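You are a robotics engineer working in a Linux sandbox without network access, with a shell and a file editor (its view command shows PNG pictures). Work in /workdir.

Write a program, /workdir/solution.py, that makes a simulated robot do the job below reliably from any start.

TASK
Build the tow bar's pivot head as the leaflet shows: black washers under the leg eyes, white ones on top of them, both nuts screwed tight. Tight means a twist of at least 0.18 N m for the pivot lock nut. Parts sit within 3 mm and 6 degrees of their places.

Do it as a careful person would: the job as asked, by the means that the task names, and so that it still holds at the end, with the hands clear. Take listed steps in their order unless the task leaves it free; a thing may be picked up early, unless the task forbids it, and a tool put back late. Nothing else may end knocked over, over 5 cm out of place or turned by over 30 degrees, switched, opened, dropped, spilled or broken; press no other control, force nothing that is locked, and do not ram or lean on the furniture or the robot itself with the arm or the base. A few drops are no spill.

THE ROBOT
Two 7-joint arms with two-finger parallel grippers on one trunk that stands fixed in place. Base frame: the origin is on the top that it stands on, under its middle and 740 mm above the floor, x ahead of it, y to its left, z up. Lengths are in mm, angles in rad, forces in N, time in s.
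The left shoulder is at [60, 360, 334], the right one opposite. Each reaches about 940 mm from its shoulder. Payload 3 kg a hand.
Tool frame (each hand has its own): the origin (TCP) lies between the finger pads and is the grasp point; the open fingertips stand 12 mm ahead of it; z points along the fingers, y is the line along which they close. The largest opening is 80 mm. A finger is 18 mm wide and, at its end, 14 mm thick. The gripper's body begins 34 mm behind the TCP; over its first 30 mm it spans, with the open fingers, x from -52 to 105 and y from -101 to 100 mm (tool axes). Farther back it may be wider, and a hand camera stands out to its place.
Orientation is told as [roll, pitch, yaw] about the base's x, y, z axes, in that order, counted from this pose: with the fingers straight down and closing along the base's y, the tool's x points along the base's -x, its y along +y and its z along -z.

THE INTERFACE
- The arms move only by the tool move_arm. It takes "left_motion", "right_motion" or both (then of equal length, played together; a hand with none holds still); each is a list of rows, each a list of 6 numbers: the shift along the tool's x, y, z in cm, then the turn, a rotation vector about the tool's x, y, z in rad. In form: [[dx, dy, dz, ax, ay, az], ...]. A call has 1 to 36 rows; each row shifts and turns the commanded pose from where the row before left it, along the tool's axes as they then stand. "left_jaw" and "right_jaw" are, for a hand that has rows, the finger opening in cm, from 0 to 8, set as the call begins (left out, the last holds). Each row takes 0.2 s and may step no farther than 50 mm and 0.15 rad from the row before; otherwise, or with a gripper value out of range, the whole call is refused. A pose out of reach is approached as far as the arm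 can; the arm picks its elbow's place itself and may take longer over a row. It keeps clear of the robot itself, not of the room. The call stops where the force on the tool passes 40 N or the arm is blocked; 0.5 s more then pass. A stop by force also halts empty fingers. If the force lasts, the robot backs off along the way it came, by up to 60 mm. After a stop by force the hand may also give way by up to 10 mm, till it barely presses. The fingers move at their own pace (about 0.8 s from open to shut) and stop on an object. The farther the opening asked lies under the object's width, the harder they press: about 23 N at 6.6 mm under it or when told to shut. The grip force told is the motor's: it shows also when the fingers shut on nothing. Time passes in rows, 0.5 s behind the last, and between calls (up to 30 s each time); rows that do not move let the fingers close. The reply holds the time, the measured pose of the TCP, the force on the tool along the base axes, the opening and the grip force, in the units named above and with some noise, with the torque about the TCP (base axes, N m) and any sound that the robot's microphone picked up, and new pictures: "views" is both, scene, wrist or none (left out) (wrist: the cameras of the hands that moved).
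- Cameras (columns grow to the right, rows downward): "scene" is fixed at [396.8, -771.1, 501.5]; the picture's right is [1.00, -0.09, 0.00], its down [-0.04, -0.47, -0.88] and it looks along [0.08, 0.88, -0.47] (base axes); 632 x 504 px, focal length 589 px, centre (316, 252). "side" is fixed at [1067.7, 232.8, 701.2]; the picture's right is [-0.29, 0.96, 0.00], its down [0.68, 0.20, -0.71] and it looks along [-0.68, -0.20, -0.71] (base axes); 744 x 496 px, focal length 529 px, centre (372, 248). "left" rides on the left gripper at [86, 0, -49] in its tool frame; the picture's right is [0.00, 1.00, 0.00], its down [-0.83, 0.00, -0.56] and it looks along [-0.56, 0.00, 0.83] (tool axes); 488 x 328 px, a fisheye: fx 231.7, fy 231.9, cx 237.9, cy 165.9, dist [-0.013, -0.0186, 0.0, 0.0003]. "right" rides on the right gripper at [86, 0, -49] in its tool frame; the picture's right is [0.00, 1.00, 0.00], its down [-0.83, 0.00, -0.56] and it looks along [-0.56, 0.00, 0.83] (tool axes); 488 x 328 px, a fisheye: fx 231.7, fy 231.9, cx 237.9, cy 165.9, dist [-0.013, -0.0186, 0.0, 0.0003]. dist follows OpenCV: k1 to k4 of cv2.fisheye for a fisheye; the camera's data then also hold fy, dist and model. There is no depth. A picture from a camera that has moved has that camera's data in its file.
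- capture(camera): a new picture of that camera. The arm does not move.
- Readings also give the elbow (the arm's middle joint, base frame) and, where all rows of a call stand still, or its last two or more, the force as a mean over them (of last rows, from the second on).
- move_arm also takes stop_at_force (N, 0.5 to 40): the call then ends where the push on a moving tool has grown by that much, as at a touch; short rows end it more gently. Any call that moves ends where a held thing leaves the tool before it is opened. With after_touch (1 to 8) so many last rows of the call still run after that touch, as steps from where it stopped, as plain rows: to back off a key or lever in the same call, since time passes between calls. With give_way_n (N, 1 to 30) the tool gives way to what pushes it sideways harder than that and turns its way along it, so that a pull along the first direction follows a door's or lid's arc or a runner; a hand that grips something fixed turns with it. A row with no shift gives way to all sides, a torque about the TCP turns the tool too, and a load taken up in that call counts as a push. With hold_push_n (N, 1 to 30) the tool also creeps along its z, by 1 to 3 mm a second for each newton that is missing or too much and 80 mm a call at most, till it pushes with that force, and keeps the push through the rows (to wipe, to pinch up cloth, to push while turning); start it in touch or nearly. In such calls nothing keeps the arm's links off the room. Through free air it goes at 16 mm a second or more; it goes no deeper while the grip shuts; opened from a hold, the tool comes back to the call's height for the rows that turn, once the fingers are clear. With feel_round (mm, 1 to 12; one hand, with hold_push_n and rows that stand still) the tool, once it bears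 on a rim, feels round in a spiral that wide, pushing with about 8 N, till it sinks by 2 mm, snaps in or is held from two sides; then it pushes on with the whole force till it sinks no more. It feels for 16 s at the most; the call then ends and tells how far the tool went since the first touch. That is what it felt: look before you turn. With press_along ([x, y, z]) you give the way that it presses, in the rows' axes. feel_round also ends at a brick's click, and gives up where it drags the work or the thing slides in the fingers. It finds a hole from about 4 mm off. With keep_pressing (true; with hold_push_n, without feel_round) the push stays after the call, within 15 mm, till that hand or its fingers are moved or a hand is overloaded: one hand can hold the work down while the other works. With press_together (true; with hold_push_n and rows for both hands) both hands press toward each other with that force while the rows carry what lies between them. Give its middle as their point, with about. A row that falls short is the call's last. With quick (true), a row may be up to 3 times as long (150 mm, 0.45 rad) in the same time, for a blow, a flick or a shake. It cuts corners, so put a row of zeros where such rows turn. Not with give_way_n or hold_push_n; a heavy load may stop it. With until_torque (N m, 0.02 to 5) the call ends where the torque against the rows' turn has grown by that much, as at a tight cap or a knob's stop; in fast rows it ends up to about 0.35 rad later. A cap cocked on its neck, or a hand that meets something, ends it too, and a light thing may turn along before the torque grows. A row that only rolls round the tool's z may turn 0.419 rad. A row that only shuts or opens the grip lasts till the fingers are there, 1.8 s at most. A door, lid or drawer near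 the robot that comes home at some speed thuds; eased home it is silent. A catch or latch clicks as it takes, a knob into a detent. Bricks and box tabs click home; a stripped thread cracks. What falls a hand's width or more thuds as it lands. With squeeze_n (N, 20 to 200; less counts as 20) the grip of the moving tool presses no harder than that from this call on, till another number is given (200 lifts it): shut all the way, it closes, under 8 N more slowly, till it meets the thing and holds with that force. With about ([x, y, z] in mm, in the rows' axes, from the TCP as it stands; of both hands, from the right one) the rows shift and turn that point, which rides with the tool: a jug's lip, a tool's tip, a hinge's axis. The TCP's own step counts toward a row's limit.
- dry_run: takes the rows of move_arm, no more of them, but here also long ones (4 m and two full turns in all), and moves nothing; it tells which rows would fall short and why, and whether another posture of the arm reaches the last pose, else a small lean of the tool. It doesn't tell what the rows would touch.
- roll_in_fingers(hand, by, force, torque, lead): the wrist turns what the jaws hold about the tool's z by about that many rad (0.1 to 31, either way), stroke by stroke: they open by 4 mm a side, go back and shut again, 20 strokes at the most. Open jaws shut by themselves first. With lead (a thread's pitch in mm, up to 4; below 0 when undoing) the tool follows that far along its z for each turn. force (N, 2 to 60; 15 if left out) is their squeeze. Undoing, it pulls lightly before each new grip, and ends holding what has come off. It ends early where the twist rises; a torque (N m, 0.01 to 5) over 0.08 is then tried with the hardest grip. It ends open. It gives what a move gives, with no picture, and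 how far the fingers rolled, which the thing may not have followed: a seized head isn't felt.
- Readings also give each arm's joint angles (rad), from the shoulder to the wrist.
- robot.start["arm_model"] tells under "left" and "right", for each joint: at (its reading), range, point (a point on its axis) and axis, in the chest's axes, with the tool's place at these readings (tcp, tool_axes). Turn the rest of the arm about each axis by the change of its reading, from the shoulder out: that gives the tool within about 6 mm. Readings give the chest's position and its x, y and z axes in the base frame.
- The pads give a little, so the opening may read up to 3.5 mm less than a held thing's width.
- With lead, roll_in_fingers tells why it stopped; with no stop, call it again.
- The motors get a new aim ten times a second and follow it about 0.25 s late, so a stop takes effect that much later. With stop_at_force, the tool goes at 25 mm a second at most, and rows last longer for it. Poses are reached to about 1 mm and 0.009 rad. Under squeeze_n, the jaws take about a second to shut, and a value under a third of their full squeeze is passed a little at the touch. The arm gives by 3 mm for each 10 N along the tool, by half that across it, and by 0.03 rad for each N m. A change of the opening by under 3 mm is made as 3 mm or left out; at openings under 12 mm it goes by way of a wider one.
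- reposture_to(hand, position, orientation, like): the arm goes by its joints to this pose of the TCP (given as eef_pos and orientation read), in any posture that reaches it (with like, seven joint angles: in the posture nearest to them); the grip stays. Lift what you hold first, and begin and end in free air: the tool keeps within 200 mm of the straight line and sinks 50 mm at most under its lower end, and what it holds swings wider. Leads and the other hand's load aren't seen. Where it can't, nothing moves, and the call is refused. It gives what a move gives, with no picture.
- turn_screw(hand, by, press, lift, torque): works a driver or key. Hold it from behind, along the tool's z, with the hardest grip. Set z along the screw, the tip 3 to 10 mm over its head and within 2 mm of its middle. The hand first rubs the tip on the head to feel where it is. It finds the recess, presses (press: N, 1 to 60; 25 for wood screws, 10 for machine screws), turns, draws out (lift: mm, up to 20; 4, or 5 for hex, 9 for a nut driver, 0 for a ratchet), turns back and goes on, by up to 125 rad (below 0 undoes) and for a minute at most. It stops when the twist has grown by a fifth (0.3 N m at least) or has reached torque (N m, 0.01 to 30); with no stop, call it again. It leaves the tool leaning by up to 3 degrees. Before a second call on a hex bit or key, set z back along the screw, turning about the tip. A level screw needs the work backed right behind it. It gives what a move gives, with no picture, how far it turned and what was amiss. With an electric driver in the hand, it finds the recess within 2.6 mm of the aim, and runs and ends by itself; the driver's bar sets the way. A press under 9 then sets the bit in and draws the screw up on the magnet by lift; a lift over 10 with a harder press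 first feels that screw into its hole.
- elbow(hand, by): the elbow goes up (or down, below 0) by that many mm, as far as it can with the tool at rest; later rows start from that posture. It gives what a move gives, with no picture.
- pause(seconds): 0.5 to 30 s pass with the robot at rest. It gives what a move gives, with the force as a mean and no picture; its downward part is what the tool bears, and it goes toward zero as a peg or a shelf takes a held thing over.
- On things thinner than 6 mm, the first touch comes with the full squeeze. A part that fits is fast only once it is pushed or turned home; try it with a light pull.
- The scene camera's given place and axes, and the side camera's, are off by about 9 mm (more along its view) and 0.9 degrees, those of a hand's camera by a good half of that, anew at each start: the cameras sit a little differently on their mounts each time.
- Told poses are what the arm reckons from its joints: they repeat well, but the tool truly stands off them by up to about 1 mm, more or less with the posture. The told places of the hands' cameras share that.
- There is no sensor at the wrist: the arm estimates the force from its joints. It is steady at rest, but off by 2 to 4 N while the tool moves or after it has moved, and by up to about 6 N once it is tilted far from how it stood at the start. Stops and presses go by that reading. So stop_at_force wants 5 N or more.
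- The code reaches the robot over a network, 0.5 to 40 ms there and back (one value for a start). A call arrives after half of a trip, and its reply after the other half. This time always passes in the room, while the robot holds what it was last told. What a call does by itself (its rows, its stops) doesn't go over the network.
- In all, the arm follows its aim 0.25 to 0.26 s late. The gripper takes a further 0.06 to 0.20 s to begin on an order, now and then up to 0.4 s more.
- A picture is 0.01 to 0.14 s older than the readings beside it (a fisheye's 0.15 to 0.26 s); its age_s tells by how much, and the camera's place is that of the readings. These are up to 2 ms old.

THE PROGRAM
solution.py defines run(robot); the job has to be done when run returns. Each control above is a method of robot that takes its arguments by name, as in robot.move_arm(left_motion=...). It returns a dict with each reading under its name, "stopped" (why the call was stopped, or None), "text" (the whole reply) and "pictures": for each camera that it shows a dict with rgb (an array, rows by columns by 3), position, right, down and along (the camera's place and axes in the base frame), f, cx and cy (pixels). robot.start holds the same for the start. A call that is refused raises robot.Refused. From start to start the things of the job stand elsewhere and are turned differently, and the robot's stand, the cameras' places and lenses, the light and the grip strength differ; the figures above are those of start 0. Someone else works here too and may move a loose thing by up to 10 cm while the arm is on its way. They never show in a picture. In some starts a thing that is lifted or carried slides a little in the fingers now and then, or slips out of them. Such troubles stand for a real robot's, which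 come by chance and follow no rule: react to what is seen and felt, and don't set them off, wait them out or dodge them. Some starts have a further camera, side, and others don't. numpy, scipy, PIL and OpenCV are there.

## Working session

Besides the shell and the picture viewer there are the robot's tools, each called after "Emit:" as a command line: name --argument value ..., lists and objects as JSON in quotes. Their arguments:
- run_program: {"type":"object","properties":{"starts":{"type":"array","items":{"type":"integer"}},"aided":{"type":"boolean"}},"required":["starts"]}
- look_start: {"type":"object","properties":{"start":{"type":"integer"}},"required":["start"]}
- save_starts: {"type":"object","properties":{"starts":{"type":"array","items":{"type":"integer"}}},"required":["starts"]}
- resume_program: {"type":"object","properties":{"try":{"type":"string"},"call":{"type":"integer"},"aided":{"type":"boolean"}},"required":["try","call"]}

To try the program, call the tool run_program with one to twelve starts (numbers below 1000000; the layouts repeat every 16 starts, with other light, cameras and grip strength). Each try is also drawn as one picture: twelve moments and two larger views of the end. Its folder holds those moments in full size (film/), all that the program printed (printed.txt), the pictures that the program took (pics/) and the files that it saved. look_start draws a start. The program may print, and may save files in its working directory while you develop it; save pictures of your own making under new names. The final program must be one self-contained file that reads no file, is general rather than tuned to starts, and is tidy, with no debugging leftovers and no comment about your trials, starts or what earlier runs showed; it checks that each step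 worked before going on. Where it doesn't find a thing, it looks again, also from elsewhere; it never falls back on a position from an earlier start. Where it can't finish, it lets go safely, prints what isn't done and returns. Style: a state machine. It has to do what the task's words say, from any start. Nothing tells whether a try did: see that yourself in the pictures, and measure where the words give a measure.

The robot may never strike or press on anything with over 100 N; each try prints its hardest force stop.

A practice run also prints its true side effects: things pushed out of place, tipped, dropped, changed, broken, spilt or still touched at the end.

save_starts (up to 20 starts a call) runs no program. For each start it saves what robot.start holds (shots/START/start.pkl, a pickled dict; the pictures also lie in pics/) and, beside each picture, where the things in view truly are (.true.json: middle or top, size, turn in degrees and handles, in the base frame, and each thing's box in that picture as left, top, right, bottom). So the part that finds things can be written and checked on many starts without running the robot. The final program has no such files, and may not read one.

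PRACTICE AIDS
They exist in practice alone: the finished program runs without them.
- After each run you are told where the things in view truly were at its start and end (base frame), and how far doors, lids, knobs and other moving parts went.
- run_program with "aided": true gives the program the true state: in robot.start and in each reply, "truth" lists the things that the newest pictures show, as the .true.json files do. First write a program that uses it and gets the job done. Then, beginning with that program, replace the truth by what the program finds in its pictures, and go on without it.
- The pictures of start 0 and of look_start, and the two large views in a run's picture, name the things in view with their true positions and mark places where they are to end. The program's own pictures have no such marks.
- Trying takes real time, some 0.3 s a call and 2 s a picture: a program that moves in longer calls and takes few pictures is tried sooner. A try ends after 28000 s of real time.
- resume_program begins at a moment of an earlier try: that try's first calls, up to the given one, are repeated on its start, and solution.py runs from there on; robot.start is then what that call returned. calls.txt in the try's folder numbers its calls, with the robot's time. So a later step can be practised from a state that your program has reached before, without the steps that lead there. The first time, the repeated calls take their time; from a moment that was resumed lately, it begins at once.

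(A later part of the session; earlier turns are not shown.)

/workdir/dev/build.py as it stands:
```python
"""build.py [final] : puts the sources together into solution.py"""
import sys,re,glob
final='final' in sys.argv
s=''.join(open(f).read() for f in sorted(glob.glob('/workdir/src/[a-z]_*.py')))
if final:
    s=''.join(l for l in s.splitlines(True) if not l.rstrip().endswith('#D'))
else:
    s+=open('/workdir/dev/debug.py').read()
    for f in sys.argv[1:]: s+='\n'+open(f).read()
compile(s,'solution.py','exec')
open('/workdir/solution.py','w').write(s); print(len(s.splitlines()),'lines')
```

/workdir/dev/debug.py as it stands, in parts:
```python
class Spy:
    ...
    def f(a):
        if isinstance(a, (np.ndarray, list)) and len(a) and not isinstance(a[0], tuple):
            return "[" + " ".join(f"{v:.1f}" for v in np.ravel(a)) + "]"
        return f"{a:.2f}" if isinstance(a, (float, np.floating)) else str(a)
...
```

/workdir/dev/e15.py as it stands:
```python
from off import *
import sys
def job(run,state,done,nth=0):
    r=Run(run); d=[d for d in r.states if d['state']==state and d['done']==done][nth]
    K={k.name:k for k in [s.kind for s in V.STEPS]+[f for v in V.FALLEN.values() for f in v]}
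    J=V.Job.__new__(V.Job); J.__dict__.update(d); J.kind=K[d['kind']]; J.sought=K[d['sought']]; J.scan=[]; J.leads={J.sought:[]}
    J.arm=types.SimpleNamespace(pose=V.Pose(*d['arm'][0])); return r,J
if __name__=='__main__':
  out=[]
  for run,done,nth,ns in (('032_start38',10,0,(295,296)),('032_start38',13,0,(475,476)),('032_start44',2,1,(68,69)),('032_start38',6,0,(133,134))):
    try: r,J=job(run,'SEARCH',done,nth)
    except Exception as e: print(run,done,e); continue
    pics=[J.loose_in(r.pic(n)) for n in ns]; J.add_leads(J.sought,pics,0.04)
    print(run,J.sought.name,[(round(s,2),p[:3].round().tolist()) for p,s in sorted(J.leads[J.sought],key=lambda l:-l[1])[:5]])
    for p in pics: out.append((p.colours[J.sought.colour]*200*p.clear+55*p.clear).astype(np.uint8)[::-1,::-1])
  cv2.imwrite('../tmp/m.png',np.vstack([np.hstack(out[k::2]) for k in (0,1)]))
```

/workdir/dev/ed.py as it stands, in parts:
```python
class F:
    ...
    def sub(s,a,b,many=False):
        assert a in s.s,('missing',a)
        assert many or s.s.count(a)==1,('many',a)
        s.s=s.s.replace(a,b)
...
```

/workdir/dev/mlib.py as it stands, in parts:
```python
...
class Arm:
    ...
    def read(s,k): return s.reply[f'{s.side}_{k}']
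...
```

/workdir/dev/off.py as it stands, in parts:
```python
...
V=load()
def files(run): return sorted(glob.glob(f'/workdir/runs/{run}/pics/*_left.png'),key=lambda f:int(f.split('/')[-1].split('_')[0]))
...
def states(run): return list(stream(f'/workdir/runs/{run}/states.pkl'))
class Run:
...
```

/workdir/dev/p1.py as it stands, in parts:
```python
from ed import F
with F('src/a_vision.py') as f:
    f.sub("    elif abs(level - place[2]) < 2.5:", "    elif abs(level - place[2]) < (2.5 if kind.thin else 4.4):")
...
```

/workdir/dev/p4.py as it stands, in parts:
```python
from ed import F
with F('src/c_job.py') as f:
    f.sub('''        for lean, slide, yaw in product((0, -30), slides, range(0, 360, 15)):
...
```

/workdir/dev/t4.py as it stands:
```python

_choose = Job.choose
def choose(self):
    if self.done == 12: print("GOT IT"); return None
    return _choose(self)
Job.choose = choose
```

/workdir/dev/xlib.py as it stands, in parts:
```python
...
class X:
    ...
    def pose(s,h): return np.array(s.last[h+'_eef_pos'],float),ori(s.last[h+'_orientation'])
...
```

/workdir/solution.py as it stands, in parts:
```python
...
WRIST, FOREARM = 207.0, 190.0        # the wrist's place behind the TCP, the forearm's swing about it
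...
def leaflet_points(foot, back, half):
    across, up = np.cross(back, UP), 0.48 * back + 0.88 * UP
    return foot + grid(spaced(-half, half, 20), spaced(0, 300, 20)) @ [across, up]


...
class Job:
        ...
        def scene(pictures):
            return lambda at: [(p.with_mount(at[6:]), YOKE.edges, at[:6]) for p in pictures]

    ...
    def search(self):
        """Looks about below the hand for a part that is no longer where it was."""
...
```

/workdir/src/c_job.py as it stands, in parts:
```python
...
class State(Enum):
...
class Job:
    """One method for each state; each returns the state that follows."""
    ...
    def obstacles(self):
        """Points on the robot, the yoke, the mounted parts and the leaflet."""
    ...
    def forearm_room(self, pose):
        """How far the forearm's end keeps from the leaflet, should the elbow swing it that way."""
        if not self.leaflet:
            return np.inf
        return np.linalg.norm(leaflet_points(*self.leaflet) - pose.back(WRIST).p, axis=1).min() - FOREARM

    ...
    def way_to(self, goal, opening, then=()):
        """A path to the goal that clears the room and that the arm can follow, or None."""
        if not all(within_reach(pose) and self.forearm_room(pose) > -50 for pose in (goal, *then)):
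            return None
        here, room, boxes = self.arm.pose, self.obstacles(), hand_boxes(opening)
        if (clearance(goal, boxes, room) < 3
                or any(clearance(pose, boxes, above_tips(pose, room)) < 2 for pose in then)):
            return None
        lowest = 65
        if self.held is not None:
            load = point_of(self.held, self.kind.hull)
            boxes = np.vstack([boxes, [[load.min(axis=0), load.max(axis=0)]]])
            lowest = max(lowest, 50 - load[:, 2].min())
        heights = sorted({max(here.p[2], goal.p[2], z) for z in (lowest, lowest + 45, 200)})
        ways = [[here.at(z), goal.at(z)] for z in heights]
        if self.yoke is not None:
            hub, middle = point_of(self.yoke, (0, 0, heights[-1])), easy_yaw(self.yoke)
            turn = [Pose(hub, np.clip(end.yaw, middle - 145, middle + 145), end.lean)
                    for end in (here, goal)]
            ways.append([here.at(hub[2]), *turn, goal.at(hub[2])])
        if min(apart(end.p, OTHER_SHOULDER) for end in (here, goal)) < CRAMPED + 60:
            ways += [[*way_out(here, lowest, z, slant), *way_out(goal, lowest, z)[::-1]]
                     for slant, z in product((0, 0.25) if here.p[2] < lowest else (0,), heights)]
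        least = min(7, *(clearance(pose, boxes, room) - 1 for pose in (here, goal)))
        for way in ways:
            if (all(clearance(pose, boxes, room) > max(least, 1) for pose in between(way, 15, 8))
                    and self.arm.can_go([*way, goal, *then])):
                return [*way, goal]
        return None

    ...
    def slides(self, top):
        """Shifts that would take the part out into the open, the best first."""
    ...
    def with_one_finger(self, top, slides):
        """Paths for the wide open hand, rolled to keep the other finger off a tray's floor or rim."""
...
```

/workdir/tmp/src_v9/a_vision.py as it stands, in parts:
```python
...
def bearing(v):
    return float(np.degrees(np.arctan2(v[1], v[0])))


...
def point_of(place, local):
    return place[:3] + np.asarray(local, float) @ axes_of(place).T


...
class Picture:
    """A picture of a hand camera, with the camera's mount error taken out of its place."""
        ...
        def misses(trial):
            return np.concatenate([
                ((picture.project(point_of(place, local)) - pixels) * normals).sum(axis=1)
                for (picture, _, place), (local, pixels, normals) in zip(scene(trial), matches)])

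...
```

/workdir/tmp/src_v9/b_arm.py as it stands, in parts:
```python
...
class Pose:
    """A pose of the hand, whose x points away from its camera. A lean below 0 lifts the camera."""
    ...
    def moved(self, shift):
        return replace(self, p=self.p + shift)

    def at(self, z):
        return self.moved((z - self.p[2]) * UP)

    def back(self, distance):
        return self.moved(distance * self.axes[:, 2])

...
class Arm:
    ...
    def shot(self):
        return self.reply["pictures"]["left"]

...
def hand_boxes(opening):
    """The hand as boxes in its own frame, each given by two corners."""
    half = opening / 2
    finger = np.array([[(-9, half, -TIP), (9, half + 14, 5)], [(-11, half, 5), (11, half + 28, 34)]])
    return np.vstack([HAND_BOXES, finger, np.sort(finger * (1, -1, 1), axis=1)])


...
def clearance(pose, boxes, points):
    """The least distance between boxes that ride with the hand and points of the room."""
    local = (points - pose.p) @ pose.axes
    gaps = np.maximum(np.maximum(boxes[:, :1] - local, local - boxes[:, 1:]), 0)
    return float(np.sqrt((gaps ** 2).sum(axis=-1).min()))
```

```bash
cd /workdir/dev; cat > e41.py <<'E'
from e15 import *
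import re
r=Run('053_start150')
run='055_start150'
d=[d for d in states(run) if d['state']=='NUDGE'][0]
J=V.Job.__new__(V.Job); J.__dict__.update(d); J.kind=J.sought=V.WASHER
fs=files(run); J.close_ups=[V.Picture(shot(fs[n]),d['mount'],d['bench']) for n in (11,12)]
calls=[]
J.arm=types.SimpleNamespace(pose=V.Pose(*d['arm'][0]),can_go=lambda p:(calls.append(p),False)[1],width=80)
top=V.point_of(J.part,(0,0,3)); sl=J.slides(top); print(J.part.round(1),J.arm.pose); print([round(V.bearing(s)) for s in sl])
seen=set()
for path in J.with_one_finger(top,sl[:12]):
    p=path[0]
    if repr(p) in seen: continue
    seen.add(repr(p)); n=len(calls); J.way_to(p.moved(20*V.UP),80,path[:1])
    print(p.p.round(),p.yaw,p.roll,'clear',round(V.clearance(p,V.hand_boxes(80),J.obstacles())),'fore',round(J.forearm_room(p)),'ways',len(calls)-n)
E
timeout 280 python3 e41.py; grep -n -E "SHORT|!!" ../runs/055_start150/log.txt | cut -c1-200 | head
```

```text
[  95.2 -246.5    0.     0.     0.     0. ] Pose(p=array([ 132. , -195.9,  117.7]), yaw=-125.0, lean=0.0, roll=0.0)
[120, 140, 100, 160, -20, -40, 180, -60, 0, 80, 60, 40, 20, -160, -80, -140, -100, -120]
[  71. -205.   22.] 35.00000000000003 4 clear 38 fore 54 ways 1
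[  74. -203.   22.] 30.00000000000003 4 clear 33 fore 63 ways 1
[  78. -201.   22.] 25.00000000000003 4 clear 28 fore 73 ways 1
[  81. -199.   22.] 20.00000000000003 4 clear 23 fore 83 ways 1
[  72. -199.   22.] 35.00000000000003 4 clear 43 fore 50 ways 1
[  76. -197.   22.] 30.00000000000003 4 clear 38 fore 59 ways 1
[  79. -195.   22.] 25.00000000000003 4 clear 33 fore 70 ways 1
[  83. -194.   22.] 20.00000000000003 4 clear 29 fore 80 ways 1
[ 142. -238.   22.] -265.0 -4 clear 23 fore 10 ways 2
[ 142. -242.   22.] -270.0 -4 clear 22 fore 15 ways 3
[ 144. -236.   22.] -270.0 -4 clear 27 fore 11 ways 3
[ 144. -232.   22.] -265.0 -4 clear 23 fore 6 ways 2
[  67. -207.   22.] 40.00000000000003 4 clear 37 fore 45 ways 1
[  69. -201.   22.] 40.00000000000003 4 clear 41 fore 41 ways 1
[  57. -219.   22.] -300.0 4 clear 18 fore 15 ways 1
[  62. -213.   22.] -310.0 4 clear 28 fore 28 ways 1
[  59. -216.   22.] -305.0 4 clear 23 fore 21 ways 1
[  63. -207.   22.] -310.0 4 clear 28 fore 24 ways 1
[  61. -210.   22.] -305.0 4 clear 24 fore 17 ways 1
[  59. -214.   22.] -300.0 4 clear 23 fore 11 ways 1
[  57. -217.   22.] -295.0 4 clear 19 fore 6 ways 1
[  55. -223.   22.] -295.0 4 clear 14 fore 10 ways 1
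[  72. -206.   26.] 35.00000000000003 9 clear 34 fore 69 ways 1
[  75. -204.   26.] 30.00000000000003 9 clear 32 fore 79 ways 1
[  69. -209.   26.] 40.00000000000003 9 clear 29 fore 59 ways 1
[  78. -203.   26.] 25.00000000000003 9 clear 27 fore 88 ways 1
[  82. -201.   26.] 20.00000000000003 9 clear 22 fore 98 ways 1
[  63. -214.   26.] -310.0 9 clear 20 fore 42 ways 1
[  86. -200.   26.] 15.000000000000028 9 clear 17 fore 108 ways 3
[  61. -217.   26.] -305.0 9 clear 16 fore 34 ways 1
[ 140. -242.   26.] -270.0 -9 clear 16 fore 12 ways 2
[  59. -220.   26.] -300.0 9 clear 14 fore 27 ways 1
[ 140. -246.   26.] -275.0 -9 clear 13 fore 17 ways 2
[  89. -199.   26.] 10.000000000000028 9 clear 13 fore 118 ways 3
[  73. -201.   26.] 35.00000000000003 9 clear 39 fore 65 ways 1
[  77. -199.   26.] 30.00000000000003 9 clear 37 fore 75 ways 1
[  70. -203.   26.] 40.00000000000003 9 clear 34 fore 55 ways 1
[  80. -197.   26.] 25.00000000000003 9 clear 32 fore 85 ways 1
[  84. -195.   26.] 20.00000000000003 9 clear 27 fore 95 ways 1
[  65. -208.   26.] -310.0 9 clear 25 fore 38 ways 1
[  87. -194.   26.] 15.000000000000028 9 clear 22 fore 105 ways 3
[  62. -211.   26.] -305.0 9 clear 21 fore 30 ways 1
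[ 142. -236.   26.] -270.0 -9 clear 21 fore 8 ways 2
[  60. -214.   26.] -300.0 9 clear 19 fore 22 ways 1
[ 142. -240.   26.] -275.0 -9 clear 18 fore 12 ways 2
[  91. -194.   26.] 10.000000000000028 9 clear 18 fore 115 ways 3
168:SHORT [-3.6 5.9 -0.1] 0.01 {}
190:  !! 1330 left hand out of reach, approached as far as the arm can: row 16 (row 16: the arm would meet the other arm; short by 0.0 mm and 0.07 rad) [-68.1 -201.3 113.0] [259.0 123.0 438.1]
191:SHORT [-1.4 10.7 37.2] 1.64 {}
```

```bash
cd /workdir/dev; python3 - <<'E'
from ed import F
with F('src/c_job.py') as f:
    f.sub('''        ways = [[here.at(z), goal.at(z)] for z in heights]
        if self.yoke is not None:
''','''        ways, along_fingers = [[here.at(z), goal.at(z)] for z in heights], []
        if self.yoke is not None:
''')
    f.sub('''            ways.append([here.at(hub[2]), *turn, goal.at(hub[2])])
''','''            ways.append([here.at(hub[2]), *turn, goal.at(hub[2])])
            along_fingers = [[here.at(hub[2]), *turn, goal.back(130)]] if goal.lean else []
''')
    f.sub('''        for way in ways:
''','''        for way in ways + along_fingers:
''')
E
cat > t10.py <<'E'

_nudge = Job.nudge
def nudge(self):
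    out = _nudge(self)
    if self.tries["reach the bolt washer"] or self.tries["move the bolt washer into the open"] > 2: print("NO PATH"); return None
    return out
Job.nudge = nudge
_w = watch
def watch(job, state):
    if Spy.now.n > 900: print("TOO LONG"); return State.FINISH
    return _w(job, state)
E
timeout 280 python3 e41.py | head -12; cd ..; python3 dev/build.py dev/hook.py dev/t4.py dev/t10.py
```

```text
[  95.2 -246.5    0.     0.     0.     0. ] Pose(p=array([ 132. , -195.9,  117.7]), yaw=-125.0, lean=0.0, roll=0.0)
[120, 140, 100, 160, -20, -40, 180, -60, 0, 80, 60, 40, 20, -160, -80, -140, -100, -120]
[  71. -205.   22.] 35.00000000000003 4 clear 38 fore 54 ways 2
[  74. -203.   22.] 30.00000000000003 4 clear 33 fore 63 ways 2
[  78. -201.   22.] 25.00000000000003 4 clear 28 fore 73 ways 2
[  81. -199.   22.] 20.00000000000003 4 clear 23 fore 83 ways 2
[  72. -199.   22.] 35.00000000000003 4 clear 43 fore 50 ways 2
[  76. -197.   22.] 30.00000000000003 4 clear 38 fore 59 ways 2
[  79. -195.   22.] 25.00000000000003 4 clear 33 fore 70 ways 2
[  83. -194.   22.] 20.00000000000003 4 clear 29 fore 80 ways 2
[ 142. -238.   22.] -265.0 -4 clear 23 fore 10 ways 3
[ 142. -242.   22.] -270.0 -4 clear 22 fore 15 ways 4
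1932 lines
```

Emit:
resume_program --try "053_start150" --call 1849

```text
start 150: the program ran to its end; ended at 1035 s after 288 calls; force stops 0; side effects: none; picture: runs/056_start150/film.png
truly, at the start (base frame, mm): tow bar yoke middle [374.0, 8.0, 37.0], turned 48.0 degrees; pivot bushing middle [134.0, -148.0, 20.0], turned 45.0 degrees; black thrust washer middle [290.0, -283.0, 15.0], turned 45.0 degrees; leg eye middle [614.0, 110.0, 16.0], turned 45.0 degrees; white thrust washer middle [237.0, -230.0, 15.0], turned 45.0 degrees; pivot bolt washer middle [142.0, -276.0, 2.0], turned 73.0 degrees; pivot bushing middle [219.0, -64.0, 20.0], turned 45.0 degrees; black thrust washer middle [354.0, -219.0, 15.0], turned 45.0 degrees; leg eye middle [668.0, 164.0, 16.0], turned 45.0 degrees; white thrust washer middle [301.0, -166.0, 15.0], turned 45.0 degrees; pivot bolt washer middle [231.0, 68.0, 2.0], turned -83.0 degrees; leg bumper middle [177.0, -106.0, 18.0], turned 45.0 degrees; yoke top plate middle [569.0, 251.0, 17.0], turned 45.0 degrees; pivot lock nut middle [749.0, 176.0, 12.0], turned 45.0 degrees; pivot lock nut middle [696.0, 229.0, 12.0], turned 45.0 degrees; pivot leg tray middle [629.0, 191.0, 7.0], turned 45.0 degrees
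truly, at the end (base frame, mm): tow bar yoke middle [375.0, 8.0, 37.0], turned 48.0 degrees; black thrust washer middle [393.0, -70.0, 14.0], turned 139.0 degrees; leg eye middle [411.0, -100.0, 27.0], turned 31.0 degrees; pivot bolt washer middle [393.0, -71.0, 53.0], turned -146.0 degrees; black thrust washer middle [454.0, -2.0, 14.0], turned -58.0 degrees; leg eye middle [485.0, -16.0, 27.0], turned 66.0 degrees; pivot bolt washer middle [454.0, -2.0, 53.0], turned -42.0 degrees; leg bumper middle [424.0, -36.0, 26.0], turned 78.0 degrees; yoke top plate middle [423.0, -36.0, 47.0], turned 48.0 degrees; pivot lock nut middle [749.0, 176.0, 12.0], turned 45.0 degrees; pivot lock nut middle [696.0, 229.0, 12.0], turned 45.0 degrees; pivot washer tray middle [255.0, -184.0, 7.0], turned 45.0 degrees; pivot leg tray middle [629.0, 191.0, 7.0], turned 45.0 degrees; pivot head leaflet middle [206.0, 243.0, 133.0], turned 49.0 degrees
GOT IT
```

```bash
cd /workdir; cut -c1-200 runs/056*/log.txt | head -70
```

```text
SURVEY 11 t=0 #0
CHOOSE 11 t=880 #20
bolt washer [(0.72, 95, -247), (0.3, 709, 225), (0.26, 699, 231)]
INSPECT 11 t=880 #20
  lt washer [95.5 -246.3 0.3 0.0] 1.68 leaning [95.1 -246.7 -0.2 0.0 -1.5 -0.2] 1.71 pic12
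GRASP 11 t=887 #24
HOOK 11 t=887 #49
NUDGE 11 t=887 #49
  nudged [70.7 -204.8 21.6] 35.00 -38 [-7.8 44.1 0.0] [-7.4 44.2 -3.3] [0.1 -4.2 4.9]
SEARCH 11 t=922 #181
  looked about pic14
CHOOSE 11 t=941 #187
bolt washer [(0.72, 87, -202), (0.66, 87, -202), (0.3, 709, 225)]
INSPECT 11 t=941 #187
  lt washer [87.0 -202.0 -0.5 0.0] 1.78 leaning [86.9 -202.0 -0.5 0.0 -0.8 -0.3] 1.78 pic16
GRASP 11 t=948 #201
  above [85.7 -202.7 11.7] 30.00 -25 moved [-0.1 -0.0 0.0 0.0 0.0 0.0] 0.83 pic17
  down [-0.3 -0.6 3.3] True [1.7 -1.7 1.1]
  gripped 28.60 18.20 [8.5 0.2 -12.6 -29.9 0.1 -25.0]
SET_DOWN 11 t=972 #252
  bare? [458.6 120.5 0.0] 0.00 pic18
  spot [458.6 120.5 0.0] 0 0
  set down [458.6 120.5 0.0] [459.0 117.4 14.9] 90.00 -24.98 True
CHOOSE 11 t=990 #259
bolt washer [(1.1, 459, 120), (0.3, 709, 225), (0.26, 699, 231)]
INSPECT 11 t=990 #259
  lt washer [459.8 119.1 -0.8 0.0] 1.67 leaning [459.5 118.7 -0.1 0.0 -1.7 -1.8] 1.65 pic20
GRASP 11 t=994 #263
  above [459.5 118.5 9.5] -105.00 0 moved [-0.2 0.3 0.0 0.0 0.0 0.0] 0.92 pic21
  down [-0.1 -0.1 2.8] True [0.9 1.4 2.8]
  gripped 28.60 17.60 [0.1 -0.1 -12.5 104.9 -0.1 -0.1]
CARRY 11 t=1013 #274
  in hand [-0.1 -0.9 -12.4 0.0 0.3 -0.5] moved [-0.2 -0.9 0.1 0.0 0.3 -0.4] 0.55
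  yoke [-0.2 0.2 0.6] 0.82 pic22
INSERT 11 t=1019 #276
  lowered 71.16 True [0.5 0.3 3.8] [0.4 0.2]
  felt 50.85 [0.7 1.0] [-0.9 1.1 0.8]
  lowered 50.75 False [-0.6 -0.3 3.3] [0.8 0.9]
RELEASE 11 t=1028 #281
VERIFY 11 t=1030 #283
  yoke [0.5 -0.2 -0.5] 0.90 pic24
  leg [-0.4 0.7 -0.8 0.7 1.1 1.8] 1.25
  seated [-0.2 -0.3 -0.3 0.0 0.0 -1.0] 1.00 True
CHOOSE 12 t=1035 #288
```

```bash
cd /workdir; cp -r src tmp/src_v10; python3 dev/build.py final; awk 'length>104{print FILENAME": "FNR": "length}' solution.py; grep -n -i -E "note\(|Spy|watch\(|#D|trial|start [0-9]|layout|debug|open\(|pickle|truth" solution.py; python3 -m pyflakes solution.py 2>/dev/null | head; python3 - <<'E'
import ast,re
src=open('/workdir/solution.py').read(); t=ast.parse(src)
names=[n.name for n in ast.walk(t) if isinstance(n,(ast.FunctionDef,ast.ClassDef))]
for n in t.body:
    if isinstance(n,ast.Assign):
        for x in ast.walk(n.targets[0]):
            if isinstance(x,ast.Name): names.append(x.id)
print([n for n in set(names) if len(re.findall(r'\b'+n+r'\b',src))<2 and not re.search(r'\b'+n.upper()+r'\b = auto',src)])
E
grep -n -B2 -A28 "def way_to" solution.py; grep -n -A16 "def with_one_finger" solution.py; grep -n -B3 -A3 "if not arrived\|elif not arrived" solution.py
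```

```text
1809 lines
solution.py: 1039: 105
427:        def misses(trial):
430:                for (picture, _, place), (local, pixels, normals) in zip(scene(trial), matches)])
[]
1082-        return -30 < y < 170 and abs(x) < (80 if y < 50 else 30)
1083-
1084:    def way_to(self, goal, opening, then=()):
1085-        """A path to the goal that clears the room and that the arm can follow, or None."""
1086-        if not all(within_reach(pose) and self.forearm_room(pose) > -50 for pose in (goal, *then)):
1087-            return None
1088-        here, room, boxes = self.arm.pose, self.obstacles(), hand_boxes(opening)
1089-        if (clearance(goal, boxes, room) < 3
1090-                or any(clearance(pose, boxes, above_tips(pose, room)) < 2 for pose in then)):
1091-            return None
1092-        lowest = 65
1093-        if self.held is not None:
1094-            load = point_of(self.held, self.kind.hull)
1095-            boxes = np.vstack([boxes, [[load.min(axis=0), load.max(axis=0)]]])
1096-            lowest = max(lowest, 50 - load[:, 2].min())
1097-        heights = sorted({max(here.p[2], goal.p[2], z) for z in (lowest, lowest + 45, 200)})
1098-        ways, along_fingers = [[here.at(z), goal.at(z)] for z in heights], []
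1099-        if self.yoke is not None:
1100-            hub, middle = point_of(self.yoke, (0, 0, heights[-1])), easy_yaw(self.yoke)
1101-            turn = [Pose(hub, np.clip(end.yaw, middle - 145, middle + 145), end.lean)
1102-                    for end in (here, goal)]
1103-            ways.append([here.at(hub[2]), *turn, goal.at(hub[2])])
1104-            along_fingers = [[here.at(hub[2]), *turn, goal.back(130)]] if goal.lean else []
1105-        if min(apart(end.p, OTHER_SHOULDER) for end in (here, goal)) < CRAMPED + 60:
1106-            ways += [[*way_out(here, lowest, z, slant), *way_out(goal, lowest, z)[::-1]]
1107-                     for slant, z in product((0, 0.25) if here.p[2] < lowest else (0,), heights)]
1108-        least = min(7, *(clearance(pose, boxes, room) - 1 for pose in (here, goal)))
1109-        for way in ways + along_fingers:
1110-            if (all(clearance(pose, boxes, room) > max(least, 1) for pose in between(way, 15, 8))
1111-                    and self.arm.can_go([*way, goal, *then])):
1112-                return [*way, goal]
1660:    def with_one_finger(self, top, slides):
1661-        """Paths for the wide open hand, rolled to keep the other finger off a tray's floor or rim."""
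1662-        for (roll, count), slide, aside in product(((4, 4), (9, 12)), slides, (4, 10)):
1663-            start, poses = top + aside * from_idle_arm(top), []
1664-            for yaw, side in product(range(0, 360, 5), (1, -1)):
1665-                pose = wound(Pose(start, yaw, -38, roll * side))
1666-                track = (pose.moved(t * slide) for t in (0, 0.5, 1, 1.4))
1667-                if roll > 4 or all(self.bare_beside(each, side, (85, 95)) for each in track):
1668-                    poses.append(pose.on_fingertip(80, side))
1669-            for pose in self.roomiest(poses, 80, count):
1670-                yield [pose.moved(t * slide) for t in (0, 0.7, 1.4)]
1671-
1672-    def nudge(self):
1673-        """Presses the fingertips on a part that cannot be gripped, and slides it."""
1674-        earlier = self.attempt(f"move the {self.sought.name} into the open", 10)
1675-        arm, top = self.arm, point_of(self.part, (0, self.kind.grips[0].y, self.kind.height))
1676-        headroom = self.heights().max() - top[2] + 12
785-        arrived = ran and twist < 0.04 and np.linalg.norm(self.p - self.pose.p) < 5
786-        if not ran and "stop_at_force" in controls and twist < 0.02:
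787-            self.take_place()
788:        elif not arrived:
789-            self.take_stock()
790-        return arrived
791-
```

```bash
cd /workdir; sed -n 1037,1041p solution.py; cd dev; python3 - <<'E'
from ed import F
with F('src/a_vision.py') as f:
    f.sub('def misses(trial):','def misses(at):'); f.sub('scene(trial)','scene(at)')
E
```

```text
        if not self.leaflet:
            return np.inf
        return np.linalg.norm(leaflet_points(*self.leaflet) - pose.back(WRIST).p, axis=1).min() - FOREARM

    def under_legs(self, point, margin):
```

```bash
cd /workdir/dev; python3 - <<'E'
from ed import F
with F('src/c_job.py') as f:
    f.sub('''        return np.linalg.norm(leaflet_points(*self.leaflet) - pose.back(WRIST).p, axis=1).min() - FOREARM
''','''        gaps = np.linalg.norm(leaflet_points(*self.leaflet) - pose.back(WRIST).p, axis=1)
        return gaps.min() - FOREARM
''')
E
cd ..; python3 dev/build.py final; awk 'length>104{print FILENAME": "FNR": "length}' solution.py; python3 -c "import solution; print('ok')"; rm -rf __pycache__; cp solution.py tmp/final_v1.py; rm -rf tmp/src_v10; cp -r src tmp/src_v10
```

```text
1810 lines
ok
```

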